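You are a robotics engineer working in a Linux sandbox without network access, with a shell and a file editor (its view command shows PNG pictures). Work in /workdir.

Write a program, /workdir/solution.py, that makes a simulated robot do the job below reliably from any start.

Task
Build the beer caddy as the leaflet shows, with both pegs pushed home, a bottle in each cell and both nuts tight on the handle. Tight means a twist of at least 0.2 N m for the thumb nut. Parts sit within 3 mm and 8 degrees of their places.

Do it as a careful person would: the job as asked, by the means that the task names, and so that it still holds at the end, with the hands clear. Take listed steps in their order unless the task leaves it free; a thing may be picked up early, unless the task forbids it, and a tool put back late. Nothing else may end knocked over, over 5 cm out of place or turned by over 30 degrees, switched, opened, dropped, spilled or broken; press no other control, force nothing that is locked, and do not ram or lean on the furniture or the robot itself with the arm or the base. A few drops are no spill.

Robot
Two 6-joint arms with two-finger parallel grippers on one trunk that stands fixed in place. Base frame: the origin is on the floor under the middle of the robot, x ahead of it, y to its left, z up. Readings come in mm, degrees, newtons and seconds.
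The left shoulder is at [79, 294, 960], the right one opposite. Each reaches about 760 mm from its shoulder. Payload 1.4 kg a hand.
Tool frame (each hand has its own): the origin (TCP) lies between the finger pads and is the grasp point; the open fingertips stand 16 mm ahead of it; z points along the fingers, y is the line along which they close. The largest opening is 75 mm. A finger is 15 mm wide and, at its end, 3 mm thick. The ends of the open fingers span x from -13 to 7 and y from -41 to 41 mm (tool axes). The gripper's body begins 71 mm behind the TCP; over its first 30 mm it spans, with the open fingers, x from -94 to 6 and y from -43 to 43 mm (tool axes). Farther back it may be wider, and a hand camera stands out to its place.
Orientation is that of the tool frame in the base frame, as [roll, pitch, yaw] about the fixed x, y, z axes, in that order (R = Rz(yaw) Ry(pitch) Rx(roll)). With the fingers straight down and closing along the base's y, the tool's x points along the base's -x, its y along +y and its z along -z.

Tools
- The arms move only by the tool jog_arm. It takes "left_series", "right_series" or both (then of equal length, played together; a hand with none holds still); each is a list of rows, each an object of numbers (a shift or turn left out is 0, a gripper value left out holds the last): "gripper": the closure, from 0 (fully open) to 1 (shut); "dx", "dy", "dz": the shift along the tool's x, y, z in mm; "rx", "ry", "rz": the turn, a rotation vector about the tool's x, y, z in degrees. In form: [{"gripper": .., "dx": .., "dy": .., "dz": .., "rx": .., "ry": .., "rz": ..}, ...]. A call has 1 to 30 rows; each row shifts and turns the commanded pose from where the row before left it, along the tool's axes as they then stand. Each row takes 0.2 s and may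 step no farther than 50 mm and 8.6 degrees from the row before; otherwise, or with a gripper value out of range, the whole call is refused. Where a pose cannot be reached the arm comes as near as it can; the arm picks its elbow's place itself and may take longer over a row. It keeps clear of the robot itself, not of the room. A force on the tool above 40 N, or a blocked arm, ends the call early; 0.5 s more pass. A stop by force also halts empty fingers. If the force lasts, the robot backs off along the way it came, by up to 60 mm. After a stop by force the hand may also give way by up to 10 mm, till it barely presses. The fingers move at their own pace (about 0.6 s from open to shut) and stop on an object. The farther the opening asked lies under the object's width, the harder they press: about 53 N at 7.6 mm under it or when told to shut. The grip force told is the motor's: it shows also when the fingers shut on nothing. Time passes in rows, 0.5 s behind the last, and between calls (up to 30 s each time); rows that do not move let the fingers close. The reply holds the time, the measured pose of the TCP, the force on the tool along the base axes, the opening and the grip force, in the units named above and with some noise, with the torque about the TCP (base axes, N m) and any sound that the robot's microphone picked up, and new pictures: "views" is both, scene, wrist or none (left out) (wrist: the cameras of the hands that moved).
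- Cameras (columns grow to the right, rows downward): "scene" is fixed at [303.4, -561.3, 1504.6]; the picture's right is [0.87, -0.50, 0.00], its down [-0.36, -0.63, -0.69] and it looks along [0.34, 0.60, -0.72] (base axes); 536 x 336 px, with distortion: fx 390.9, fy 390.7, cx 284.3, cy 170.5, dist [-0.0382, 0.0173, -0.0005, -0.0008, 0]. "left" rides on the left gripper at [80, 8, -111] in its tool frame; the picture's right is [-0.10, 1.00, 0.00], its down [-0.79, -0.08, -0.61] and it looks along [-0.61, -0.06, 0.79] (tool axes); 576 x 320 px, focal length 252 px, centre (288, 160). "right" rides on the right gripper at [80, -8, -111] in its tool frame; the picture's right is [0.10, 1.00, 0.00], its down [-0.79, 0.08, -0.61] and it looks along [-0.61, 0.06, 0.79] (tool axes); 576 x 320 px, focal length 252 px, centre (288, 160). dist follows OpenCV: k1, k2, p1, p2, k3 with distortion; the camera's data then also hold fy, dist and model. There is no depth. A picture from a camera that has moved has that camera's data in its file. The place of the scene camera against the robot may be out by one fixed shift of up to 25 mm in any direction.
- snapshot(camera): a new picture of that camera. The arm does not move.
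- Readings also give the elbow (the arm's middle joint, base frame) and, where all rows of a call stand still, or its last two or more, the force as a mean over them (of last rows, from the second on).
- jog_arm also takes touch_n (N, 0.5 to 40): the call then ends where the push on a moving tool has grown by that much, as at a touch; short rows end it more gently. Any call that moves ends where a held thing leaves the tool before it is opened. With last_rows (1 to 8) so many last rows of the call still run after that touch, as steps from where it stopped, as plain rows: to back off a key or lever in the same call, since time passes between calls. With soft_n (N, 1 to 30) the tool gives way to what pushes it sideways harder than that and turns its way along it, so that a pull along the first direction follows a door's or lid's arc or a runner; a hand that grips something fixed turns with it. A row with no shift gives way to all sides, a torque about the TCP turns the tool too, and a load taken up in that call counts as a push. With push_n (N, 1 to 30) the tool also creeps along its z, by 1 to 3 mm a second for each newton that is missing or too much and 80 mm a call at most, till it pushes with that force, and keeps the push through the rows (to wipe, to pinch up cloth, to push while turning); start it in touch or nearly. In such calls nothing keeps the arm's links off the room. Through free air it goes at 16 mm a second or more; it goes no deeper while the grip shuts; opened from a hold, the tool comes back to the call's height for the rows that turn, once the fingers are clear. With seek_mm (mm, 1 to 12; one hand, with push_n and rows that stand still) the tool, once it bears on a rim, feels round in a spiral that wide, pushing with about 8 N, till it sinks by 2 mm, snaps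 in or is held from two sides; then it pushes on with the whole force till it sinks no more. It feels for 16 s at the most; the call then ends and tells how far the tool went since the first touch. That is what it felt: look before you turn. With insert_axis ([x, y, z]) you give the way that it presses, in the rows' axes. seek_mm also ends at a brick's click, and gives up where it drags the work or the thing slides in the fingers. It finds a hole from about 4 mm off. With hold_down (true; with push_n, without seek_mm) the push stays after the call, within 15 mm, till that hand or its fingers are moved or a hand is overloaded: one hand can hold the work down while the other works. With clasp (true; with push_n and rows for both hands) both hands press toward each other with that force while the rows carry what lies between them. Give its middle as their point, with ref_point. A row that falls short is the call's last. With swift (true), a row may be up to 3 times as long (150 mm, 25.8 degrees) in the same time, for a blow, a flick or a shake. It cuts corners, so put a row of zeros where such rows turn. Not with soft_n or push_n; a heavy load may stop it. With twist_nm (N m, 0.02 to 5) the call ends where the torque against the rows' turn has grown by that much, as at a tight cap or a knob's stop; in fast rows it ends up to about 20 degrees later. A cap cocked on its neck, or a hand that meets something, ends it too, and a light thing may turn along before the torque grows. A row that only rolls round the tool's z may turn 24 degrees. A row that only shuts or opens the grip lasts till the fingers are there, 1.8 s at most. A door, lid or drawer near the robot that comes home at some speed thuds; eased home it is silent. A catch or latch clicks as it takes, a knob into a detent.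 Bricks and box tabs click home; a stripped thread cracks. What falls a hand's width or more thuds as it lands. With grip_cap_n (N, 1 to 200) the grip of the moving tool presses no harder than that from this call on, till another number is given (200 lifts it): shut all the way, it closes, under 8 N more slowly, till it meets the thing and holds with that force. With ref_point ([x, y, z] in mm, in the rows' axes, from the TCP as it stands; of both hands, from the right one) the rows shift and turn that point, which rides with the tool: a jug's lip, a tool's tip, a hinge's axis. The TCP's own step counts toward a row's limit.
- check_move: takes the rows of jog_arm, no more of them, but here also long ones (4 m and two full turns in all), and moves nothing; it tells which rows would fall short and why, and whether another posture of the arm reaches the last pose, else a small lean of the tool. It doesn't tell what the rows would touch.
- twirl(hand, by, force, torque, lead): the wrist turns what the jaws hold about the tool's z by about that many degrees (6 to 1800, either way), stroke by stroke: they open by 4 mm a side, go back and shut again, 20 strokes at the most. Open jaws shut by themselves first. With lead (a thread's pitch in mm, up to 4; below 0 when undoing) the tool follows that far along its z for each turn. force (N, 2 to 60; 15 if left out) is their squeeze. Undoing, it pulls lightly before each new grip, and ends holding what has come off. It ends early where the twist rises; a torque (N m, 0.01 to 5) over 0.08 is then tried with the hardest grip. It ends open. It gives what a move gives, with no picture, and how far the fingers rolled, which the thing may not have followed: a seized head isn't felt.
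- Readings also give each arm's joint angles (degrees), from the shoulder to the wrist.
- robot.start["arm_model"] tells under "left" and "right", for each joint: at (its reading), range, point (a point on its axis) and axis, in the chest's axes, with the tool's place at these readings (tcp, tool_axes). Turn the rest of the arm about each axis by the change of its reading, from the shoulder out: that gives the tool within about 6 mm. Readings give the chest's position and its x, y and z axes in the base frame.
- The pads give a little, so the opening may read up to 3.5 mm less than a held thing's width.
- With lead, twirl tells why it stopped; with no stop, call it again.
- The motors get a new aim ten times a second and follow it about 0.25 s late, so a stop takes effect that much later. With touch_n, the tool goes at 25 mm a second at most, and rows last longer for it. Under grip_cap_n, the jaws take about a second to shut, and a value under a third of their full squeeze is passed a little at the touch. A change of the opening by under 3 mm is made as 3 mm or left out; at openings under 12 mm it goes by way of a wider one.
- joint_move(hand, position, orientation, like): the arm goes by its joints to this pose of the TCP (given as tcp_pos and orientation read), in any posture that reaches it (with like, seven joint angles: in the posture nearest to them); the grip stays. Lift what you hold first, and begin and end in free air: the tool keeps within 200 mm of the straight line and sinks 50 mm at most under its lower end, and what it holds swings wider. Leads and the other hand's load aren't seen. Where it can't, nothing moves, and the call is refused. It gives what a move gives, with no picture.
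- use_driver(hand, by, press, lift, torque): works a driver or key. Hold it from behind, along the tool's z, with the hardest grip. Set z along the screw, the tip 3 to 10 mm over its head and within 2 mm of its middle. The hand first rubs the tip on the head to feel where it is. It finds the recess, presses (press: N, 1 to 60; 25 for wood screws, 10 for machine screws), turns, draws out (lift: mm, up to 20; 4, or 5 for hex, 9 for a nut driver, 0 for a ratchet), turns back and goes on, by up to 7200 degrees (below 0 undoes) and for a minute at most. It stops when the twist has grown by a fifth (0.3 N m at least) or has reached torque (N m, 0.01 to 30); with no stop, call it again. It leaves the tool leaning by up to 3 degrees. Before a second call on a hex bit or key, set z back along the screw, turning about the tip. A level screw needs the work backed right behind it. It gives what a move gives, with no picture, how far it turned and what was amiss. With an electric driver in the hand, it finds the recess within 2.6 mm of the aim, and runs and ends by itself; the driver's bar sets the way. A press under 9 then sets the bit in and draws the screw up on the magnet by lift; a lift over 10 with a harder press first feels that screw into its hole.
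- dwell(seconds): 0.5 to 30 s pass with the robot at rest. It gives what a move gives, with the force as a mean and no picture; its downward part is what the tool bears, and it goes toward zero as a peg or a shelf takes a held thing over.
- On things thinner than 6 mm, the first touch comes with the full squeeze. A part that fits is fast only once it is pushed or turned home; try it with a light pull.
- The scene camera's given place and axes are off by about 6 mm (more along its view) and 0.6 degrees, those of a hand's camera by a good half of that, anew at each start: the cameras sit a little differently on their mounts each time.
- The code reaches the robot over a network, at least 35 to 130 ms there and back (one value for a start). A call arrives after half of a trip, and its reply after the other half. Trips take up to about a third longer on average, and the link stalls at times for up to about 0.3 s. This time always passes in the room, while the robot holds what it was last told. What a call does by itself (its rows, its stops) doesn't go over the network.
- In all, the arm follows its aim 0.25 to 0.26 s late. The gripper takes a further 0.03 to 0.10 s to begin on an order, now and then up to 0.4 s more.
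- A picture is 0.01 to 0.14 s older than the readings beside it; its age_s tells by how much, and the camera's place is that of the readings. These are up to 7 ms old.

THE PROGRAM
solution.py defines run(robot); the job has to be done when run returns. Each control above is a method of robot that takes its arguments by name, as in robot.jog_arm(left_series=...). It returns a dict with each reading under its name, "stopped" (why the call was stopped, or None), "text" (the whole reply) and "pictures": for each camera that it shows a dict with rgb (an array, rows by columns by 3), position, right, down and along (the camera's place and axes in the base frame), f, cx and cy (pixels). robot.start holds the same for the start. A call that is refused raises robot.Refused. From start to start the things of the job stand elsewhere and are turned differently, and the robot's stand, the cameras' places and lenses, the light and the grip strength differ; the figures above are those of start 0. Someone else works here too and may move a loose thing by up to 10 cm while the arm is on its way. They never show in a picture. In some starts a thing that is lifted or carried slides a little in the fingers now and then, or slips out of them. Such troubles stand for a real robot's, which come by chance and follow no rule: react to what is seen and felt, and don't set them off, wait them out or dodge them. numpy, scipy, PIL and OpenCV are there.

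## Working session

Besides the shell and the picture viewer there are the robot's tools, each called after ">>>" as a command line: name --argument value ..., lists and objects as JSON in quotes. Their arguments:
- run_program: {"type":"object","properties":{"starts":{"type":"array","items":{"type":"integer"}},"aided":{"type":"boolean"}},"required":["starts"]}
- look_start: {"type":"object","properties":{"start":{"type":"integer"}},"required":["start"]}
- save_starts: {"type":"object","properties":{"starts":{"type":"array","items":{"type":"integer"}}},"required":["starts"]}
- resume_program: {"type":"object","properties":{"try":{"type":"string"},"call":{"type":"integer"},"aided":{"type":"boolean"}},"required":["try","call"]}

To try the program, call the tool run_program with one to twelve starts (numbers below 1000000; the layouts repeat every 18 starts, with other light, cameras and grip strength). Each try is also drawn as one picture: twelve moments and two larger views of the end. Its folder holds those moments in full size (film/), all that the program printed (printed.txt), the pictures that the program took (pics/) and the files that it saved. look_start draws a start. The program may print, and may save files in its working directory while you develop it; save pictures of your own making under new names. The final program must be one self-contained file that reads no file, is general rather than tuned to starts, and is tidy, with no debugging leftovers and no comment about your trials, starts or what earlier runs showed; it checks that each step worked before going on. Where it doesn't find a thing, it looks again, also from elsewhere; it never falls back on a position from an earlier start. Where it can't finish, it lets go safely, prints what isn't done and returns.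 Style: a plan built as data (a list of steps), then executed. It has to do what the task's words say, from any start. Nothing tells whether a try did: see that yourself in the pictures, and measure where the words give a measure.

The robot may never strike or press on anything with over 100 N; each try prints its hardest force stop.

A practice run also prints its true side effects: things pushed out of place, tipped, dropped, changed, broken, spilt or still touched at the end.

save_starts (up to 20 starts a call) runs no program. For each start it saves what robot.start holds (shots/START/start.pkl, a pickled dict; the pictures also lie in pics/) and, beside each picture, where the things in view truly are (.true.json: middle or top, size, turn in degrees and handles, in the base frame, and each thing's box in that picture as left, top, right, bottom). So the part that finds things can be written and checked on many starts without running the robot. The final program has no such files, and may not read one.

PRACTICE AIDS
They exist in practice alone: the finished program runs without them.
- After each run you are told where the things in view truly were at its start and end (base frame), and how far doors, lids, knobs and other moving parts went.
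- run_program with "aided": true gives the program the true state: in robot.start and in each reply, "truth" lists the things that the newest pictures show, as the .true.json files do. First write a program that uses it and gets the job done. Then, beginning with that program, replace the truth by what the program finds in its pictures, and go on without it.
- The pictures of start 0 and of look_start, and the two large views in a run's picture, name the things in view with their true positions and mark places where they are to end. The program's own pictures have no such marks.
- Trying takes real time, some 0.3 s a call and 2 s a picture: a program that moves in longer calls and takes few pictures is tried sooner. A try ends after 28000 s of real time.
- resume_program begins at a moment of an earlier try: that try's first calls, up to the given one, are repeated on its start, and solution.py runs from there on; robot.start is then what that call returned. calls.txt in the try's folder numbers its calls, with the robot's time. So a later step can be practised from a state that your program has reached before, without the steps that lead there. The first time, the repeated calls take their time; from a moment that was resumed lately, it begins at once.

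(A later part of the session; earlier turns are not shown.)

```bash
cd /workdir && cat src/p9_bench.py src/p7_motion.py
```

```text
# ---------------------------------------------------------------- work on the bench

GRIPPED = np.array([1.2, 0.25, 1.2, 0.4, 1.2, 0.4])  # doubt about a part in the fingers, along the tool's axes
# Points over the worktop that a search has to see: just above it, and as high as a bottle's cap.
GRID = np.mgrid[WORKTOP[0, 0] + 15:WORKTOP[1, 0]:28, WORKTOP[0, 1]:WORKTOP[1, 1]:28, 12:166:150].reshape(3, -1).T


class Bench:
    """Finds, takes, moves and sets down things."""

    def __init__(self, robot):
        self.arms = Arms(robot)
        self.world = self.arms.world
        self.unseen, self.vain_looks = np.ones(len(GRID)), 0
        self.reserved, self.uses = [], {}
        views = {hand: View(robot.start["pictures"][hand]) for hand in HANDS}
        for hand in HANDS:
            self.look(hand, view=views[hand])
        find_missing(self.world, "left", views["left"])

    @property
    def floor(self):
        return self.world.all("floor")[0]

    def check_grip(self, hand):
        """Tells whether a hand has lost what it held."""
        thing = self.world.held(hand)
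        lost = thing is not None and not holds(thing.kind, self.world.opening[hand])
        if lost:
            self.lose(thing)
        return lost

    def look(self, hand, watched=(), view=None):
        world = self.world
        if any([self.check_grip(holder) for holder in HANDS]):
            raise Changed("a part has slipped out of the fingers")
        scores = absorb(world, hand, view or self.arms.picture(hand), watched)
        if world.bench is not None:
            camera, points = world.pose(world.camera[hand]), apply(world.bench, GRID)
            nearness = np.minimum(300 / np.linalg.norm(points - camera[:3, 3], axis=1), 1) ** 2
            self.unseen *= 1 - 0.8 * nearness * Outlook(world, hand).shown(camera, points)
        return scores

    def go_to_any(self, hand, choices):
        """Goes to the first of some sets of joint angles to which there is a way; tells whether there was one."""
        for joints in choices[:16:5]:
            with contextlib.suppress(NoWay):
                self.arms.travel(hand, joints)
                return True
        return False

    def view_from(self, hand, choices, watched=()):
        return self.look(hand, watched) if self.go_to_any(hand, choices) else {}

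    def face(self, thing, eye=None):
        """Takes a hand to where it sees a thing well, by default the nearest free one; gives that hand."""
        world, point = self.world, apply(self.world.pose(thing), thing.shape.corners.mean(0))
        eye = eye or min(HANDS, key=lambda hand: (bool(world.held(hand)), norm(point - arm_base(hand))))
        self.go_to_any(eye, Outlook(world, eye).on_pair(thing, [self.floor], point, np.array([1, 1, 1, 0.3, 0.3, 0])))
        return eye

    def rest(self, hand):
        pose = frame((265, 320 * side_of(hand), 1050), pointing(-25 * side_of(hand), 18))
        joints = self.world.joints_to(hand, pose)
        if norm(joints - self.world.joints[hand]) > 8 and not self.world.held(hand):
            self.arms.travel(hand, joints)
            self.look(hand)

    def make_room(self, hand):
        """Takes the other arm out of the way; if this one hems it in, this one goes first."""
        try:
            self.rest(other(hand))
        except NoWay:
            self.arms.withdraw(hand)
            self.rest(hand)
            self.rest(other(hand))

    def reach(self, hand, tools, opening=None):
        """Takes the tool to the first of some poses, with the other arm clear of them all."""
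        world = self.world
        joints = [world.joints_to(hand, tool) for tool in tools]
        space = Room(world, hand, opening)
        passed = [*np.linspace(world.joints[hand], joints[0], 8), *joints]
        if min(space.gaps(angles)[space.other_arm].min() for angles in passed) < 30:
            self.make_room(hand)
        try:
            self.arms.travel(hand, joints[0], opening)
        except NoWay:
            self.make_room(hand)
            self.arms.travel(hand, joints[0], opening)

    def search(self, kinds):
        """Takes one more look for things of these kinds, at what has been seen least."""
        world = self.world
        points, known = apply(AHEAD if world.bench is None else world.bench, GRID), len(world.things)
        wanted = self.unseen * np.where(GRID[:, 2] > 100, "bottle" in kinds, kinds != ["bottle"])
        free = [hand for hand in HANDS if not world.held(hand)]
        weights = {hand: wanted * soft(side_of(hand) * points[:, 1] + 60, 50) for hand in free}
        hand = max(free, key=lambda hand: weights[hand].sum() * world.random.uniform(0.6, 1))
        self.unseen **= 0.75
        self.view_from(hand, Outlook(world, hand).on_points(points, weights[hand] ** 2))
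        self.vain_looks = (self.vain_looks + 1) * (len(world.things) <= known)

    def find(self, kind):
        """Looks about while parts are missing, longest for those that are needed now, and checks each new find."""
        world = self.world
        while True:
            kinds = [sought.members[-1][0] for sought in missing(world)]
            needed = {"end board", "floor", "bottle"} & set(kinds) or kind in kinds and not stock(world, kind)
            if kinds and self.vain_looks < (25 if needed else 10):
                self.search(kinds)
            elif needed:
                self.vain_looks = 0
                raise Trouble("not found: " + ", ".join(kinds))
            elif doubtful(world):
                thing = doubtful(world)[0]
                with contextlib.suppress(Changed):
                    self.confirm(self.face(thing), thing)
                thing.found_from = None
            else:
                return

    def lose(self, thing):
        """Gives up a thing's place; it will be looked for, first round where it was."""
        away = np.linalg.norm(apply(self.world.bench, GRID)[:, :2] - self.world.pose(thing)[:2, 3], axis=1)
        self.unseen, self.vain_looks = np.maximum(self.unseen, 0.15 + np.exp(-(away / 120) ** 2)), 0
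        if thing in self.world.things:
            self.world.things.remove(thing)

    def confirm(self, hand, thing):
        """Looks at a thing that is about to be taken, allowing that it may have been moved."""
        world, view = self.world, self.arms.picture(hand)
        loose = thing.parent is None
        for width in (1, 7):
            if loose:
                world.loosen(thing, ON_BENCH * [width, width, 1, 1, 1, 1.5 * width])
            agreement, outline = self.look(hand, [thing], view).get(thing, (1, 0))
            if thing in world.things and (agreement > min(0.44, (outline - 5) / 25) or not loose):
                return
            if thing not in world.things:
                break
        self.lose(thing)
        self.look(hand, view=view)
        raise Changed(f"the {thing.kind} is not where it was")

    def grasp(self, move):
        """Shuts the fingers on the thing of a move."""
        world, arms, hand, thing = self.world, self.arms, move.hand, move.thing
        handling = HANDLING[thing.kind]
        turn = inv(world.pose(thing)) @ min(alike(thing.kind, world.pose(thing)),
                                            key=lambda pose: norm(difference(pose, move.take.pose)[1]))
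        self.reach(hand, move.take.tools, handling.width + handling.play)
        for mm in (20, 0):
            self.confirm(hand, thing)
            tool = world.pose(thing) @ turn @ move.grip
            shift, twist = difference(move.take.tools[1], tool)
            if norm(shift) > 9 or norm(twist) > 9:
                raise Changed(f"the {thing.kind} has been moved")
            arms.line(hand, *([backed(tool, 42)] * (mm > 0)), backed(tool, mm), mm=8 if mm else 4, free=mm > 0)
        arms.settle(hand, tool, 2.0, 2)
        width = arms.grip(hand, 0)
        if not holds(thing.kind, width):
            arms.grip(hand, handling.width + handling.play)
            arms.line(hand, backed(arms.tool(hand), 45))
            raise Changed(f"the fingers shut to {width:.1f} mm instead of holding the {thing.kind}")
        return turn

    def take(self, move):
        """Takes a thing and lifts it free."""
        world, arms, hand, thing = self.world, self.arms, move.hand, move.thing
        turn = self.grasp(move)
        shift, twist = difference(frame(), inv(arms.tool(hand)) @ world.pose(thing) @ turn @ move.grip)
        pose = frame(shift * [1, 0, 1], from_rotvec(twist * [0, 1, 0])) @ inv(move.grip)
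        world.put(thing, world.tool[hand], pose, EXACT)
        world.loosen(thing, GRIPPED, arms.tool(hand))
        arms.line(hand, raised(arms.tool(hand), HANDLING[thing.kind].rise), mm=6, free=False)
        self.look(hand)

    def let_go(self, hand, kind):
        self.arms.follow(hand, [self.world.joints[hand]], free=False)
        self.arms.grip(hand, HANDLING[kind].width + HANDLING[kind].play)
        self.arms.withdraw(hand)

    def set_down(self, move):
        world, arms, hand, thing = self.world, self.arms, move.hand, move.thing
        spot = move.give.pose
        self.reach(hand, [raised(spot, HANDLING[thing.kind].rise) @ inv(thing.pose), *move.give.tools])
        world.loosen(thing, SLID, arms.tool(hand))
        self.look(hand)
        arms.line(hand, raised(spot, 8) @ inv(thing.pose), mm=8)
        arms.line(hand, raised(spot, -1.5) @ inv(thing.pose), mm=3, free=False)
        there = world.pose(thing)
        world.put(thing, None, flat(*there[:2, 3], spot[2, 3], yaw_of(there)), ON_BENCH * [3, 3, 1, 1, 1, 4])
        self.let_go(hand, thing.kind)
        self.look(hand, [thing])

    def park(self, thing, taboo=(), uses=None, depth=0):
        """Moves a thing out of the way, or to where one of the given moves can take it."""
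        later, needed = uses or self.uses.get(thing.kind, []), uses is not None
        move = (parking_for(self.world, thing, self.reserved + list(taboo), later, needed)
                or parking_for(self.world, thing, taboo, later, needed))
        if move is None:
            if thing.parent is None:
                self.confirm(self.face(thing), thing)
            raise NoWay(f"there is no place to which the {thing.kind} can be moved")
        if move.take and move.take.blockers and depth < 3:
            bodies = hand_bodies(move.hand, thing.kind, move.take.tools)
            return self.park(move.take.blockers[0], list(taboo) + bodies, depth=depth + 1)
        if move.take:
            self.take(move)
        self.set_down(move)

    def reserve(self, site, seats):
        """Notes the space that the caddy and the hands will need, and the grips that suit its seats."""
        self.reserved, self.uses = [(SHAPES["turning space"], site)], {}
        for seat, moves in zip(seats, rehearse(self.world, self.floor, site, seats)):
            for move in moves[:1]:
                self.reserved += hand_bodies(move.hand, seat.kind, move.give.tools[::2] + move.take.tools[:2])
            self.uses[seat.kind] = sorted(self.uses.get(seat.kind, []) + moves[:4], key=lambda move: move.cost)

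    def rename_ends(self):
        """Turns the floor's frame end for end; nothing moves."""
        world, floor = self.world, self.floor
        parts = members(world, floor)[1:]
        for part in parts:
            world.attach(part, None)
        floor.pose = floor.pose @ flat(0, 0, 0, 180)
        for part in parts:
            world.attach(part, floor)

    def slide(self, move):
        """Slides the caddy along the path of a move."""
        world, arms, hand, floor = self.world, self.arms, move.hand, self.floor
        self.grasp(move)
        in_hand, path = inv(arms.tool(hand)) @ world.pose(floor), move.give.pose
        try:
            arms.line(hand, *(pose @ inv(path[0]) @ world.pose(floor) @ inv(in_hand) for pose in path[1:]), mm=9, free=False)
        finally:
            there = arms.tool(hand) @ in_hand
            flip = 180 * (move.thing is floor and yaw_of(there) < 0)
            world.put(floor, None, flat(*there[:2, 3], BENCH_Z, yaw_of(there) + flip), ON_BENCH * [4, 4, 1, 1, 1, 3])
            self.let_go(hand, move.thing.kind)
        self.look(hand)

    def slide_to(self, site):
        """Slides the caddy to a site, clearing its path first."""
        for _ in range(10):
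            self.find("floor")
            moves = slides_between(self.world, self.floor, self.world.pose(self.floor), site)
            if not moves:
                break
            if not moves[0].take.blockers:
                return self.slide(moves[0])
            taboo = hand_bodies(moves[0].hand, moves[0].thing.kind, moves[0].take.tools[::2])
            self.park(moves[0].take.blockers[0], taboo + [(SHAPES["turning space"], pose) for pose in moves[0].give.pose])
        raise Changed("the caddy's path is not free")

    def move_caddy(self, seats, later=()):
        """Brings the caddy to where the arms can serve the next seats."""
        self.find("floor")
        route = route_to(self.world, self.floor, sites_for(self.world, self.floor, seats))
        if route is None:
            raise NoWay("there is no place for the caddy that the arms can reach")
        self.reserve(route[-1] if route else self.world.pose(self.floor), list(seats) + list(later))
        for site in route:
            self.slide_to(site)
            shift, turn = difference(site, self.world.pose(self.floor))
            if norm(shift) > 30 or norm(turn) > 15:
                raise Changed("the caddy has not followed the hand")


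# ---------------------------------------------------------------- moving the arms

STIFFNESS = np.array([1.4, 1.4, 1.4, 0.175, 0.175, 0.175])  # N m for each degree that a joint trails its aim
FRICTION = np.array([0.27, 0.15, 0.1, 0.52, 0.44, 0.41])  # degrees by which it trails when it bears nothing
BEARING = np.array([0.0, 0.077, 0.06, 0.2, 0.05, 0.02])  # further degrees for each N m that it bears
SAG = np.array([0, -0.2, 0, 0, 0, 0])  # degrees by which a joint's aim is off at rest, until that is learnt
WEIGHTS = {"bottle": 3.9, "end board": 1.4, "nut": 0.5, "slat": 0.4, "handle": 0.4,
           "notched divider": 0.3, "forked divider": 0.3, "peg": 0.05}  # N


def torques(places, axes, point, force):
    return np.cross(axes, point - places) @ force / 1000


def own_weight(tool, places, axes):
    """The torques with which the joints hold up the arm itself."""
    links = [((places[1] + places[2]) / 2, 12.8, 2), ((places[2] + places[3]) / 2, 9.8, 3),
             (places[4], 5.9, 4), (apply(tool, [-30, 0, -110]), 8.8, 6)]
    return sum(torques(places, axes, point, weight * UP) * (np.arange(6) < joints) for point, weight, joints in links)


def eased(count):
    shares = np.arange(1, count + 1) / count
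    return shares ** 2 * (3 - 2 * shares)


def stretch(start, end, mm, degrees=3.0):
    """Poses from one to another, no farther apart than so many mm and degrees."""
    shift, turn = difference(start, end)
    count = int(max(norm(shift) / mm, norm(turn) / degrees)) + 1
    return [between(start, end, share) for share in np.arange(1, count + 1) / count]


def row(before, after):
    step = inv(before) @ after
    return dict(zip(("dx", "dy", "dz", "rx", "ry", "rz"), map(float, (*step[:3, 3], *to_rotvec(step[:3, :3])))))


class Arms:
    """Turns wanted poses into rows for the robot, and keeps the world up with the readings."""

    def __init__(self, robot):
        self.robot, self.world, self.reply = robot, World(), robot.start
        self.world.read(robot.start)
        self.aim = dict(self.world.joints)
        self.sag = dict.fromkeys(HANDS, SAG)

    def tool(self, hand):
        return self.world.pose(self.world.tool[hand])

    def force(self, hand):
        return np.array(self.reply[hand + "_ft_force"])

    def commands(self, hand, aims):
        """The commanded poses from now on through these aims; a step too long for one row is split."""
        poses = [tool_at(hand, self.aim[hand])]
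        for joints in aims:
            poses += stretch(poses[-1], tool_at(hand, joints), 49.5, 8.5)
        return poses

    def send(self, aims, opening=None, **options):
        """Plays each hand's list of aims, and keeps track of where the commands have got to."""
        series = {hand: self.commands(hand, joints) for hand, joints in aims.items()}
        count = max(map(len, series.values()))
        extra = {} if opening is None else {"gripper": float(np.clip(1 - opening / 75, 0, 1))}
        for first in range(0, count - 1, 30):
            part = {hand: (poses + poses[-1:] * count)[first:min(first + 31, count)] for hand, poses in series.items()}
            self.reply = self.robot.jog_arm(
                **{hand + "_series": [row(*step) | extra for step in zip(poses, poses[1:])] for hand, poses in part.items()},
                **options)
            self.world.read(self.reply)
            self.aim |= {hand: joints_for(hand, poses[-1]) for hand, poses in part.items()}
            short = re.search(r"\(row \d+: ([^;]*); short by", self.reply["text"])
            if (reason := self.reply["stopped"]) or short:
                self.restate_aims(part)
                raise Stopped(reason.split(";")[0]) if reason else NoWay(short[1])
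            if any("leant" in key for key in self.reply):
                raise Stopped("an arm leant on something")

    def restate_aims(self, stopped):
        """Commands the aims outright, since a stop has replaced them by poses that are not known closely."""
        for hand in stopped:
            self.sag[hand] = SAG
            self.aim[hand] = self.steer(hand, [self.world.joints[hand]])[0][-1]
        for hand in HANDS:
            pose = tool_at(hand, self.aim[hand])
            orientation = Rotation.from_matrix(pose[:3, :3]).as_euler("xyz", degrees=True)
            with contextlib.suppress(self.robot.Refused):
                self.reply = self.robot.joint_move(hand=hand, position=pose[:3, 3].tolist(), orientation=orientation.tolist(),
                                                   like=list(self.reply[hand + "_joint angles"]))
        self.world.read(self.reply)

    def steer(self, hand, way, pushes=None):
        """Aims that make the joints pass through the angles of a way in spite of load and friction.

        pushes: for each of them, a point in the tool's frame and the force (N) to be exerted there.
        Also gives the way in which each joint went last."""
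        aims, now, ways, held = [], self.world.joints[hand], np.zeros(6), self.world.held(hand)
        for number, joints in enumerate(way):
            moving = np.abs(joints - now) > 0.05
            ways, now = np.where(moving, np.sign(joints - now), ways), np.where(moving, joints, now)
            tool, places, axes = chain(hand, joints)
            loads = [] if pushes is None else [pushes[number]]
            if held and self.world.opening[hand] > 2:
                loads.append((apply(held.pose, held.shape.corners.mean(0) * [1, 1, 0.8]), WEIGHTS[held.kind] * UP))
            load = sum(torques(places, axes, apply(tool, point), force) for point, force in loads)
            friction = FRICTION + BEARING * np.abs(own_weight(tool, places, axes) + load)
            aims.append(joints + self.sag[hand] + load / STIFFNESS + ways * friction)
        # An arm that rests far from its aim counts as blocked, so friction is left to bear part of a heavy load.
        eases = [joints + self.sag[hand] + load / STIFFNESS - share * np.sign(load) * friction for share in (0.3, 0.55, 0.8)]
        near = [aim for aim in aims[-1:] + eases if norm(difference(tool, tool_at(hand, aim))[0]) < 42] + eases[-1:]
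        aims += near[:near[0] is not aims[-1]]
        return aims, ways

    def follow(self, hand, way, opening=None, free=True):
        """Leads the joints along a way; in free air, this also tells how they sag."""
        aims, ways = self.steer(hand, list(way) + [way[-1]])
        self.send({hand: aims}, opening)
        if free and way[-1][2] > 42:
            self.sag[hand] = self.sag[hand] + 0.3 * np.abs(ways) * np.clip(way[-1] - self.world.joints[hand], -0.6, 0.6)

    def line(self, hand, *tools, mm=10.0, opening=None, free=True):
        """Moves the tool in straight lines through these poses, by so many mm a row."""
        corners = (self.tool(hand),) + tools
        poses = [pose for start, end in zip(corners, tools) for pose in stretch(start, end, mm, 0.3 * mm)]
        self.follow(hand, [self.world.joints_to(hand, pose) for pose in poses], opening, free)

    def settle(self, hand, tool, within=1.2, tries=3):
        """Nudges the tool until it is so near to a pose."""
        for _ in range(tries):
            shift, turn = difference(self.tool(hand), tool)
            if norm(shift) < within and norm(turn) < 0.6 * within:
                return
            self.line(hand, tool, mm=3)

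    def travel(self, hand, joints, opening=None):
        """Goes to these joint angles by a free way."""
        widest = max(self.world.opening[hand], opening or 0)
        corners = Room(self.world, hand, widest).way(self.world.joints[hand], joints)
        speed, way = 0.6 if self.world.held(hand) else 0.9, []
        for start, end in zip(corners, corners[1:]):
            poses = [tool_at(hand, angles) for angles in np.linspace(start, end, 9)]
            steps = [difference(a, b) for a, b in zip(poses, poses[1:])]
            rows = 8 * max(max(norm(shift) / 49, norm(turn) / 8.4) for shift, turn in steps) / speed
            way += list(start + np.outer(eased(int(1.4 * rows) + 2), end - start))
        self.follow(hand, way, opening)

    def withdraw(self, hand):
        """Draws the hand straight out from among the things."""
        way = Room(self.world, hand).way_out(self.world.joints[hand])
        if way:
            self.follow(hand, way, free=False)

    def grip(self, hand, opening, **options):
        """Opens or shuts the fingers where the hand stands; gives the opening that they have reached."""
        self.send({hand: [self.aim[hand]] * 2}, opening, **options)
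        return self.world.opening[hand]

    def picture(self, hand):
        return View(self.robot.snapshot(camera=hand)["pictures"][hand])
```

```bash
cd /workdir && cat src/p6_planning.py src/p4_world.py
```

```text
# ---------------------------------------------------------------- room to move, ways and viewpoints

LEVERS = np.array([8.0, 8.0, 7.0, 4.5, 3.2, 2.2])  # mm that the hand goes for a degree of each joint
ARMS_APART = 26.0  # the robot keeps this much more between its arms
TRUNK = (Shape().box((-300, 60), span(440), (0, 1100), ROBOT).box((-300, 163), span(1100), (780, 874), ROBOT)
         .box((0, 118), span(104, 300), (874, 1002), ROBOT).box((0, 118), span(104, -300), (874, 1002), ROBOT).finish())
# From the slat rack's middle: the bench; the wall, leaflet and brewing gear that border the work;
# and the space in which a bottle may stand that has not been found.
BENCH = Shape().box((-112, 600), (-1500, 225), (-60, -9), GREY).finish()
BORDER = (Shape().box((-600, 600), (225, 300), (-700, 900), GREY).box((520, 600), (-1500, 225), (0, 900), GREY)
          .prism([(345, 0), (440, 300), (520, 300), (520, 0)], 1, -500, 90, GREY)
          .box((178, 520), (-1500, -594), (0, 135), GREY).box((215, 520), (-1500, -680), (0, 300), GREY)
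          .box((-80, 178), (-1500, -612), (0, 18), GREY).finish())
UNSEEN = Shape().box(*WORKTOP.T, (0, 168), GREY).finish()


@functools.cache
def skin(shape, spacing):
    """Points all over a shape's surface."""
    points = [shape.corners]
    for piece in shape.solids:
        for a, b, c in piece.corners[ConvexHull(piece.corners).simplices]:
            n = int(2 * max(norm(a - b), norm(b - c), norm(c - a)) / spacing) + 1
            i, j = np.triu_indices(n + 1)
            points.append(a + np.outer(i, b - a) / n + np.outer(j - i, c - a) / n)
    points = np.vstack(points)
    first = np.unique(np.floor(points / spacing), axis=0, return_index=True)[1]
    return np.unique(np.vstack([shape.corners, points[first]]).round(1), axis=0)


def skins(bodies, spacing=11.0):
    return [apply(pose, skin(shape, spacing)) for shape, pose in bodies]


class Solids:
    """Bodies packed for quick questions about distances and lines of sight."""

    def __init__(self, bodies):
        pieces = [(number, piece, pose) for number, (shape, pose) in enumerate(bodies)
                  for piece in shape.solids if piece.material != HOLE]
        normals = [piece.normals @ pose[:3, :3].T for _, piece, pose in pieces]
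        offsets = [piece.offsets + turned @ pose[:3, 3] for (_, piece, pose), turned in zip(pieces, normals)]
        corners = [apply(pose, piece.corners) for _, piece, pose in pieces]
        self.low, self.high = np.array([c.min(0) for c in corners]), np.array([c.max(0) for c in corners])
        self.size, self.owner = len(bodies), np.array([number for number, *_ in pieces])
        self.counts = np.array([len(turned) for turned in normals])
        self.planes = np.c_[np.vstack(normals), -np.concatenate(offsets)].astype(np.float32)

    def near(self, points, reach):
        chosen = ((self.low < points.max(0) + reach) & (self.high > points.min(0) - reach)).all(1)
        counts = self.counts[chosen]
        return self.owner[chosen], self.planes[np.repeat(chosen, self.counts)], np.cumsum(counts) - counts

    def gaps(self, points, most=40.0):
        """For each body, how near the nearest of the points comes to it."""
        owner, planes, starts = self.near(points, most)
        gaps = np.full(self.size, most)
        if len(starts):
            heights = planes[:, :3] @ points.T.astype(np.float32) + planes[:, 3:]
            np.minimum.at(gaps, owner, np.maximum.reduceat(heights, starts).min(1))
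        return gaps

    def in_sight(self, eye, points):
        _, planes, starts = self.near(np.vstack([points, eye]), 0)
        if not len(starts):
            return np.ones(len(points), bool)
        rate = planes[:, :3] @ (points - eye - 2 * unit(points - eye)).T.astype(np.float32)
        cross = -(planes[:, :3] @ eye + planes[:, 3])[:, None] / np.where(np.abs(rate) < 1e-6, 1e-6, rate)
        entry = np.maximum.reduceat(np.where(rate < 0, cross, 0), starts)
        leave = np.minimum.reduceat(np.where(rate >= 0, cross, 1), starts)
        return ~(np.maximum(entry, 0) < np.minimum(leave, 1)).any(0)


class Room:
    """The space that one arm has among all that it must not touch.

    loaded: with what the hand carries; others: the joint angles to reckon with for the other arm."""

    def __init__(self, world, hand, opening=None, ignore=(), extra=(), loaded=True, others=None):
        self.world, self.hand, held = world, hand, world.held(hand)
        self.load = [(held.shape, held.pose)] if held and loaded else []
        self.gripper = gripper_bodies(hand, world.opening[hand] if opening is None else opening)
        self.parts = skins(self.gripper + self.load)
        self.things = [thing for thing in world.things if thing is not held and thing not in ignore]
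        self.bodies = [(thing.shape, world.pose(thing)) for thing in self.things] + list(extra)
        arm = [body for joints in ([world.joints[other(hand)]] if others is None else others)
               for body in world.arm_bodies(other(hand), joints, world.opening[other(hand)])]
        self.other_arm = slice(len(self.bodies), len(self.bodies) + len(arm))
        self.bodies += arm
        if world.bench is not None:
            self.bodies += [(BORDER, world.bench), (BENCH, world.bench)]
        unseen = [(UNSEEN, world.bench)] * (sum(bottle.found_from is None for bottle in world.all("bottle")) < 4)
        if world.bench is None:
            unseen = [(UNSEEN, raised(AHEAD, 75))]
        self.solids, self.trunk = Solids(self.bodies + unseen), Solids([(TRUNK, frame())])
        self.overlooked = None

    def overlook(self, thing):
        """Until further notice, this thing is the one to be touched."""
        self.overlooked = self.things.index(thing) if thing in self.things else None

    def gaps(self, joints):
        tool = self.world.tool_for(self.hand, joints)
        _, places, axes = chain(self.hand, joints + self.world.offsets[self.hand])
        wrist = apply(link_frame(places[3], places[4], axes[1]), skin(SHAPES["wrist"], 16.0))
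        links = np.vstack([np.linspace(places[2], places[3], 7), places[4], (places[3] + places[4]) / 2])
        most = 40.0 + ARMS_APART * (self.other_arm.stop > self.other_arm.start)
        gaps = [self.solids.gaps(apply(tool, points), most) for points in self.parts]
        gaps = np.min(gaps + [self.solids.gaps(links, most + 42) - 42, self.solids.gaps(wrist, most + 6) - 6], axis=0)
        gaps[self.other_arm] -= ARMS_APART
        if self.overlooked is not None:
            gaps[self.overlooked] = gaps.max()
        as_read = apply(tool_at(self.hand, joints), np.vstack(self.parts[2:4]))  # the robot guards its body by the readings
        return np.append(gaps, min(self.trunk.gaps(as_read)[0] + 2, self.trunk.gaps(links, 85.0)[0] - 45))

    def clearance(self, joints):
        return float(self.gaps(joints).min())

    def judge(self, tools, margin=4.0):
        """The cost of having the tool at these poses, and the loose things that are in its way."""
        joints = [self.world.joints_to(self.hand, tool) for tool in tools]
        spare = min(map(joint_room, joints))
        if spare < margin - 1.5:
            return np.inf, []
        gaps = np.min([self.gaps(angles) for angles in joints], axis=0)
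        loose = [n for n, thing in enumerate(self.things) if is_loose(thing) and gaps[n] < margin + 3]
        free = np.delete(gaps, loose).min()
        cost = 4 / (min(spare, 20) + 1) + 6 / min(free, 20) + 3 * len(loose) if free >= margin else np.inf
        return cost, [self.things[n] for n in loose]

    def way_out(self, joints, enough=24.0):
        """Joint angles along the straight line that best leads the hand out of a tight place."""
        tool, now = self.world.tool_for(self.hand, joints), self.gaps(joints)
        best, back = (min(now.min(), enough), []), -tool[:3, 2]
        for direction in unit(np.vstack([back, UP, back + UP, back + UP + lift(ring(1.5, 8), 2, 0)])):
            way = []
            while len(way) < 15 and best[0] < enough - len(way) / 5:
                way = way + [self.world.joints_to(self.hand, shifted(tool, 10 * (len(way) + 1) * direction))]
                gaps = self.gaps(way[-1])
                if joint_room(way[-1]) < min(joint_room(joints), 0) or (gaps < np.minimum(now, 7) - 1.5).any():
                    break
                best = max(best, (min(gaps.min(), enough) - len(way) / 5, way), key=lambda entry: entry[0])
        return best[1]

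    def way(self, start, goal):
        """Joint angles that lead from start to goal by straight stretches, as clear of everything as can be."""
        if joint_room(goal) < -1.5:
            raise NoWay(f"the {self.hand} arm does not reach so far")
        out, back = [start] + self.way_out(start, 18), [goal] + self.way_out(goal, 18)
        way = self.search(start, goal, 22.0, 0)
        for margin in (22.0, 10.0):
            middle = None if way else self.search(out[-1], back[-1], margin, 400)
            way = out[:-1] + middle + back[-2::-1] if middle else way
        if not way:
            raise NoWay(f"the {self.hand} arm has no free way")
        return way

    def search(self, start, goal, margin, turns):
        ends = [(end, self.gaps(end) - 1.5) for end in (start, goal)]

        def tilt(joints):
            return tilt_of(self.world.tool_for(self.hand, joints) @ self.load[0][1]) if self.load else 0

        def reach(a, b):
            """How far along the stretch from a to b the arm is free."""
            length, share = max(norm((b - a) * LEVERS), 1e-6), 0.0
            while share < 1:
                joints = a + share * (b - a)
                need = np.min([gaps + margin / 150 * norm((joints - end) * LEVERS) for end, gaps in ends], axis=0)
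                spare = (self.gaps(joints) - np.minimum(need, margin)).min()
                if spare < 0 or tilt(joints) > most_tilt:
                    return max(share - 20 / length, 0.0)
                share += (spare + 6) / length
            return 1.0

        most_tilt = max(tilt(start), tilt(goal)) + 25
        if reach(start, goal) == 1:
            return [start, goal]
        trees, random = ([[start]], [[goal]]), self.world.random
        for turn in range(turns):
            aim = self.detour(start, goal, turn)
            branches = []
            for tree in trees[::1 if turn % 2 else -1]:
                branch = min(tree, key=lambda way: norm((way[-1] - aim) * LEVERS))
                share = reach(branch[-1], aim)
                aim = branch[-1] + share * (aim - branch[-1])
                branches.append(branch + [aim])
                if share > 0:
                    tree.append(branches[-1])
            if share == 1:
                first, second = branches[::1 if turn % 2 else -1]
                return shortened(first + second[-2::-1], reach, random)
        return None

    def detour(self, start, goal, turn):
        """Joint angles to try a way through: mostly higher than the straight stretch, wider each turn."""
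        random = self.world.random
        tool = between(tool_at(self.hand, start), tool_at(self.hand, goal), np.clip(random.uniform(-0.3, 1.3), 0, 1))
        size = random.uniform(0.2, 1) * min(1 + turn / 60, 3)
        shift = size * (random.normal(size=3) * 45 + 70 * UP)
        tool = frame(tool[:3, 3] + shift, from_rotvec(size * random.normal(size=3) * [5, 5, 12]) @ tool[:3, :3])
        return np.clip(joints_for(self.hand, tool), JOINT_LOW + [3, 3, 26, 3, 8, 3], JOINT_HIGH - [3, 3, 3, 3, 8, 3])


def shortened(way, reach, random):
    for _ in range(4):
        corners = [way[0]]
        for here, after in zip(way[1:], way[2:]):
            corners += [here] * bool(reach(corners[-1], after) < 1)
        way = corners + way[-1:]
        if len(way) <= 3:
            break
        i = random.integers(len(way) - 3)
        middle = (way[i + 1] + way[i + 2]) / 2
        if reach(way[i], middle) == 1 and reach(middle, way[i + 3]) == 1:
            way[i + 1:i + 3] = [middle]
    return way


class Outlook:
    """Chooses from where a hand's camera is to look."""

    def __init__(self, world, hand, **room):
        self.world, self.hand, self.room = world, hand, Room(world, hand, **room)
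        self.mount, self.solids = world.camera[hand].pose, Solids(Room(world, hand).bodies + [(TRUNK, frame())])
        self.screen = Solids([(shape, inv(self.mount) @ pose) for shape, pose in self.room.gripper[:3] + self.room.load])

    def shown(self, camera, points):
        local = apply(inv(camera), points)
        shown = (np.abs(local[:, :2]) < local[:, 2:] * [1.05, 0.57]).all(1) & (local[:, 2] > 50)
        shown[shown] = self.screen.in_sight(np.zeros(3), local[shown])
        shown[shown] = self.solids.in_sight(camera[:3, 3], points[shown])
        return shown

    def telling(self, camera, thing, point):
        """The information that a picture would give on a thing's shift and turn at a point."""
        pose = self.world.pose(thing)
        places, tangents, labels = thing.shape.edge_points(apply(inv(pose), camera[:3, 3]))
        places, tangents = apply(pose, places), tangents @ pose[:3, :3].T
        shown = self.shown(camera, places)
        rays, labels = places[shown] - camera[:3, 3], labels[shown]
        pull = np.cross(unit(rays), tangents[shown]) * 252 / (rays @ camera[:3, 2:3])
        effect = np.c_[pull, np.radians(np.cross(places[shown] - point, pull))]
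        weight = thing.shape.spacing / 10 / (0.12 + 0.015 * np.bincount(labels, minlength=1)[labels])
        return (effect.T * weight) @ effect + np.eye(6) * 1e-3

    def choose(self, point, cost, farthest=420):
        """Joint angles from which the camera faces a point, in the order of their cost."""
        world, random, found = self.world, self.world.random, []

        def judge(sight):
            azimuth, elevation, distance, across, down, roll = sight
            line = rot("z", azimuth) @ rot("y", elevation)
            turn = line @ rot("y", 90) @ rot("z", 90 + roll) @ rot("y", across) @ rot("x", down)
            camera = frame(point - distance * line[:, 0], turn)
            joints = world.joints_to(self.hand, camera @ inv(self.mount))
            if joint_room(joints) > 4 and distance > 110 and self.room.clearance(joints) > 24:
                way = norm((joints - world.joints[self.hand]) * LEVERS)
                found.append((cost(camera) + way / 4000, tuple(sight), joints))

        for _ in range(4000):
            if len(found) < 50:
                judge(random.uniform([-120, 5, 130, -38, -22, -40], [120, 85, farthest, 38, 22, 40]))
        for _ in range(70 * bool(found)):
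            best = sorted(found, key=lambda entry: entry[0])[random.integers(min(3, len(found)))]
            judge(best[1] + random.normal(size=6) * [8, 6, 20, 8, 6, 10])
        return [joints for *_, joints in sorted(found, key=lambda entry: entry[0])]

    def on_pair(self, thing, bases, point, weights):
        """Views that tell most on how a thing's point stands to the others; weights tell what matters."""
        known = np.linalg.inv(self.world.doubt(thing, bases[0], point) + np.eye(6) * 1e-4)

        def cost(camera):
            noise = np.linalg.inv(self.telling(camera, thing, point))
            noise += np.linalg.inv(sum(self.telling(camera, base, point) for base in bases))
            ray = point - camera[:3, 3]
            noise[:3, :3] += (ray @ ray * np.eye(3) + 30 * np.outer(ray, ray)) * 0.0005 ** 2
            return np.log(np.diag(np.linalg.inv(known + np.linalg.inv(noise))) @ np.square(weights)) / 2

        return self.choose(point, cost)

    def on_points(self, points, weights):
        """Views that show most of some points, and from near."""
        def cost(camera):
            nearness = np.minimum(330 / np.linalg.norm(points - camera[:3, 3], axis=1), 1) ** 2
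            return -np.log((weights * nearness) @ self.shown(camera, points) + 1e-3)

        return self.choose(points[self.world.random.choice(len(points), p=weights / weights.sum())], cost)


# ---------------------------------------------------------------- what is known, and how well

FLEX = np.array([1.3, 1.3, 1.3, 0.25, 0.25, 0.25])
EXACT = np.zeros(6)


def spread(x, y=None, z=0.1, tilt=0.1, yaw=0.1):
    return np.array([x, x if y is None else y, z, tilt, tilt, yaw])


def carried(jacobian, lever):
    """The errors of a frame's origin, taken to a point that is fixed to the frame."""
    return np.vstack([jacobian[:3] + np.radians(np.cross(jacobian[3:].T, lever)).T, jacobian[3:]])


def camera_mount(hand):
    place = np.array([80.0, 8.0 * side_of(hand), -111.5])
    along = unit([0, 0, -7.9] - place)
    right = unit(np.cross(along, UP))
    return frame(place, np.c_[right, np.cross(along, right), along])


class Thing:
    """A body or frame; its pose is kept relative to its parent (a thing, a hand's name or None)."""

    misses = 0  # views in a row that have not shown it where it should be
    found_from = None  # the camera's place when it was found, until a view from elsewhere has borne that out
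    seat = None

    def __init__(self, kind, pose, parent, slot):
        self.kind, self.pose, self.parent, self.slot = kind, pose, parent, slot

    @property
    def shape(self):
        return SHAPES[self.kind]


class World:
    """A Kalman filter over the arms' hidden errors and the poses of all things."""

    def __init__(self):
        self.cov = np.zeros((0, 0))
        self.random = np.random.default_rng(1)
        self.frames, self.things = [], []
        self.bench = None
        self.joints, self.opening, self.offsets, self.offset_slot = {}, {}, {}, {}
        self.flex, self.tool, self.camera, self.fingers = {}, {}, {}, {}
        for hand in HANDS:
            self.offsets[hand], self.offset_slot[hand] = np.zeros(6), self.grow([1.2, 1.5, 1.5, 2, 2, 2])
            self.flex[hand] = self.frame("flex", frame(), hand, FLEX)
            self.tool[hand] = self.frame("tool", frame(), self.flex[hand], spread(2.5, z=2.5, tilt=1.5, yaw=1.5))
            self.camera[hand] = self.frame("camera", camera_mount(hand), self.tool[hand],
                                           spread(2.8, z=3.2, tilt=0.35, yaw=0.35))
            self.fingers[hand] = [self.frame(kind, frame(), self.tool[hand], spread(0.1, 0.25))
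                                  for kind in ("finger +", "finger -")]

    def grow(self, deviations):
        self.cov = np.pad(self.cov, (0, 6))
        self.cov[-6:, -6:] = np.diag(np.square(deviations))
        return slice(len(self.cov) - 6, len(self.cov))

    def frame(self, kind, pose, parent, deviations):
        self.frames.append(Thing(kind, pose, parent, self.grow(deviations)))
        return self.frames[-1]

    def add(self, kind, pose, deviations, parent=None):
        self.things.append(self.frame(kind, pose, parent, deviations))
        return self.things[-1]

    def all(self, kind):
        return [thing for thing in self.things if thing.kind == kind]

    def held(self, hand):
        return next((thing for thing in self.things if thing.parent is self.tool[hand]), None)

    def snapshot(self):
        return (self.cov.copy(), dict(self.offsets), list(self.things), [(f, f.pose) for f in self.frames])

    def restore(self, snapshot):
        cov, offsets, things, frames = snapshot
        self.cov, self.offsets, self.things = cov.copy(), dict(offsets), list(things)
        self.frames = [thing for thing, _ in frames]
        for thing, pose in frames:
            thing.pose = pose

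    def pose(self, thing):
        if thing is None:
            return frame()
        if thing in HANDS:
            return tool_at(thing, self.joints[thing] + self.offsets[thing])
        return self.pose(thing.parent) @ thing.pose

    def locate(self, thing):
        """A thing's pose in the base frame, and how the state's errors shift and turn it."""
        jacobian = np.zeros((6, len(self.cov)))
        if thing is None:
            return frame(), jacobian
        if thing in HANDS:
            tool, places, axes = chain(thing, self.joints[thing] + self.offsets[thing])
            jacobian[:, self.offset_slot[thing]] = np.c_[np.radians(np.cross(axes, tool[:3, 3] - places)), axes].T
            return tool, jacobian
        parent, jacobian = self.locate(thing.parent)
        jacobian = carried(jacobian, parent[:3, :3] @ thing.pose[:3, 3])
        jacobian[:3, thing.slot.start:thing.slot.start + 3] += parent[:3, :3]
        jacobian[3:, thing.slot.start + 3:thing.slot.stop] += parent[:3, :3]
        return parent @ thing.pose, jacobian

    def relative(self, thing, base):
        """How the state's errors move a thing against another one, along the base frame's axes."""
        (pose, own), (there, common) = self.locate(thing), self.locate(base)
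        return own - carried(common, pose[:3, 3] - there[:3, 3])

    def doubt(self, thing, base, point):
        """Covariance of a thing's shift at a point, and of its turn, against another thing."""
        jacobian = carried(self.relative(thing, base), point - self.pose(thing)[:3, 3])
        return jacobian @ self.cov @ jacobian.T

    def correct(self, error):
        for hand in HANDS:
            self.offsets[hand] = self.offsets[hand] + error[self.offset_slot[hand]]
        for thing in self.frames:
            step = error[thing.slot]
            thing.pose = frame(thing.pose[:3, 3] + step[:3], from_rotvec(step[3:]) @ thing.pose[:3, :3])

    def loosen(self, thing, deviations, about=None):
        """Adds doubt to a thing's pose, in the given frame or else along the base's axes."""
        origin = self.pose(thing)[:3, 3]
        about = frame(origin) if about is None else about
        root = carried(np.kron(np.eye(2), about[:3, :3]) * deviations, origin - about[:3, 3])
        root = np.kron(np.eye(2), self.pose(thing.parent)[:3, :3].T) @ root
        self.cov[thing.slot, thing.slot] += root @ root.T

    def tie(self, thing, jacobian):
        """Makes a thing's error follow from the state's errors as the jacobian tells."""
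        rows = jacobian @ self.cov
        self.cov[thing.slot], self.cov[:, thing.slot] = rows, rows.T
        self.cov[thing.slot, thing.slot] = rows @ jacobian.T

    def attach(self, thing, parent):
        """From now on the thing moves with this parent."""
        jacobian, there = self.relative(thing, parent), self.pose(parent)
        thing.pose, thing.parent = inv(there) @ self.pose(thing), parent
        self.tie(thing, np.kron(np.eye(2), there[:3, :3].T) @ jacobian)

    def put(self, thing, parent, pose, deviations):
        """Forgets what was known of a thing; its doubt is given along the parent's axes."""
        thing.pose, thing.parent, thing.misses = pose, parent, 0
        self.cov[thing.slot], self.cov[:, thing.slot] = 0, 0
        self.cov[thing.slot, thing.slot] = np.diag(np.square(deviations))

    def read(self, reply):
        """Takes in the arms' readings; the further an arm went, the less is known of its flex."""
        for hand in HANDS:
            turn = Rotation.from_euler("xyz", reply[hand + "_orientation"], degrees=True).as_matrix()
            joints = joints_for(hand, frame(reply[hand + "_tcp_pos"], turn))
            kept = np.exp(-norm(joints - self.joints.get(hand, joints)) / 90)
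            self.joints[hand], self.opening[hand] = joints, reply[hand + "_gripper_width"]
            flex = self.flex[hand]
            flex.pose = between(frame(), flex.pose, kept)
            self.cov[flex.slot] *= kept
            self.cov[:, flex.slot] *= kept
            self.cov[flex.slot, flex.slot] += np.diag((1 - kept ** 2) * FLEX ** 2)
            for finger, way in zip(self.fingers[hand], (1, -1)):
                finger.pose = frame((0, way * self.opening[hand] / 2, 0))

    def tool_for(self, hand, joints):
        """Where the tool truly is when the joints read so."""
        return tool_at(hand, joints + self.offsets[hand]) @ self.flex[hand].pose @ self.tool[hand].pose

    def joints_to(self, hand, tool):
        return joints_for(hand, tool @ inv(self.flex[hand].pose @ self.tool[hand].pose)) - self.offsets[hand]

    def arm_bodies(self, hand, joints, opening):
        """An arm as (shape, pose) bodies: two fingers, the hand, its camera and the links."""
        tool = self.tool_for(hand, joints)
        bodies = [(shape, tool @ pose) for shape, pose in gripper_bodies(hand, opening)]
        _, places, axes = chain(hand, joints + self.offsets[hand])
        return bodies + [(SHAPES[kind], link_frame(start, end, axes[1]))
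                         for start, end, kind in zip(places[1:4], places[2:5], ("link", "link", "wrist"))]

    def bodies(self, viewer):
        """All that a hand's camera may see, as things and as (shape, pose) bodies."""
        things = self.things + self.fingers["left"] + self.fingers["right"]
        bodies = [(thing.shape, self.pose(thing)) for thing in things]
        bodies.append((SHAPES[viewer + " hand"], self.pose(self.tool[viewer])))
        hand = other(viewer)
        return things, bodies + self.arm_bodies(hand, self.joints[hand], self.opening[hand])[2:]

    def fit(self, hand, view, group, least=0.45):
        """Matches a group of things to a view and learns from those that agree with it.

        Gives, for each thing in view, the agreement and the amount of outline that it rests on."""
        relative = np.vstack([self.relative(thing, self.camera[hand]) for thing in group])
        values, ways = np.linalg.eigh(relative @ self.cov @ relative.T)
        ways, sizes = ways[:, values > 1e-5], np.sqrt(values[values > 1e-5])
        gain, root = self.cov @ relative.T @ (ways / sizes), (ways * sizes).reshape(len(group), 6, -1)
        before, error = self.snapshot(), np.zeros(len(sizes))
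        for turn in range(3):
            things, bodies = self.bodies(hand)
            numbers = [things.index(thing) for thing in group]
            edges = Edges(view, self.pose(self.camera[hand]), bodies, numbers)
            if edges.weight.sum() < 2:
                self.restore(before)
                return {}
            effect = np.zeros((len(edges.body), len(sizes)))
            for number, block in zip(numbers, root):
                own = edges.body == number
                lever = edges.point[own] - bodies[number][1][:3, 3]
                effect[own] = np.c_[edges.pull[own], np.radians(np.cross(lever, edges.pull[own]))] @ block
            chosen, start = np.arange(len(effect)), -effect @ error
            reach = np.clip(3 * np.percentile(np.linalg.norm(effect, axis=1), 85), 4, 45)
            edges.measure(int(reach if turn == 0 else min(reach, 7)))
            if turn == 0:
                error = edges.search(chosen, start, effect, self.random)
            error, _ = edges.settle(chosen, start, effect, error)
            expected = start + effect @ error
            self.restore(before)
            if np.percentile(np.abs(expected), 90) < 1.5 or turn == 2:
                break
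            self.correct(gain @ error)
        scores, trusted = {}, np.zeros(len(effect), bool)
        for thing, number in zip(group, numbers):
            own = edges.body == number
            if edges.weight[own].sum() >= 2:
                scores[thing] = edges.agreement(own, expected[own]), float(edges.weight[own].sum())
                trusted |= own & (scores[thing][0] >= least)
        if trusted.any():
            effect = effect[trusted]
            error, weight = edges.settle(chosen[trusted], start[trusted], effect, error, (0.9, 0.7))
            left = np.linalg.inv(np.eye(len(error)) + (effect.T * weight) @ effect)
            self.correct(gain @ error)
            self.cov -= gain @ (np.eye(len(error)) - left) @ gain.T
            self.cov = (self.cov + self.cov.T) / 2
        return scores
```

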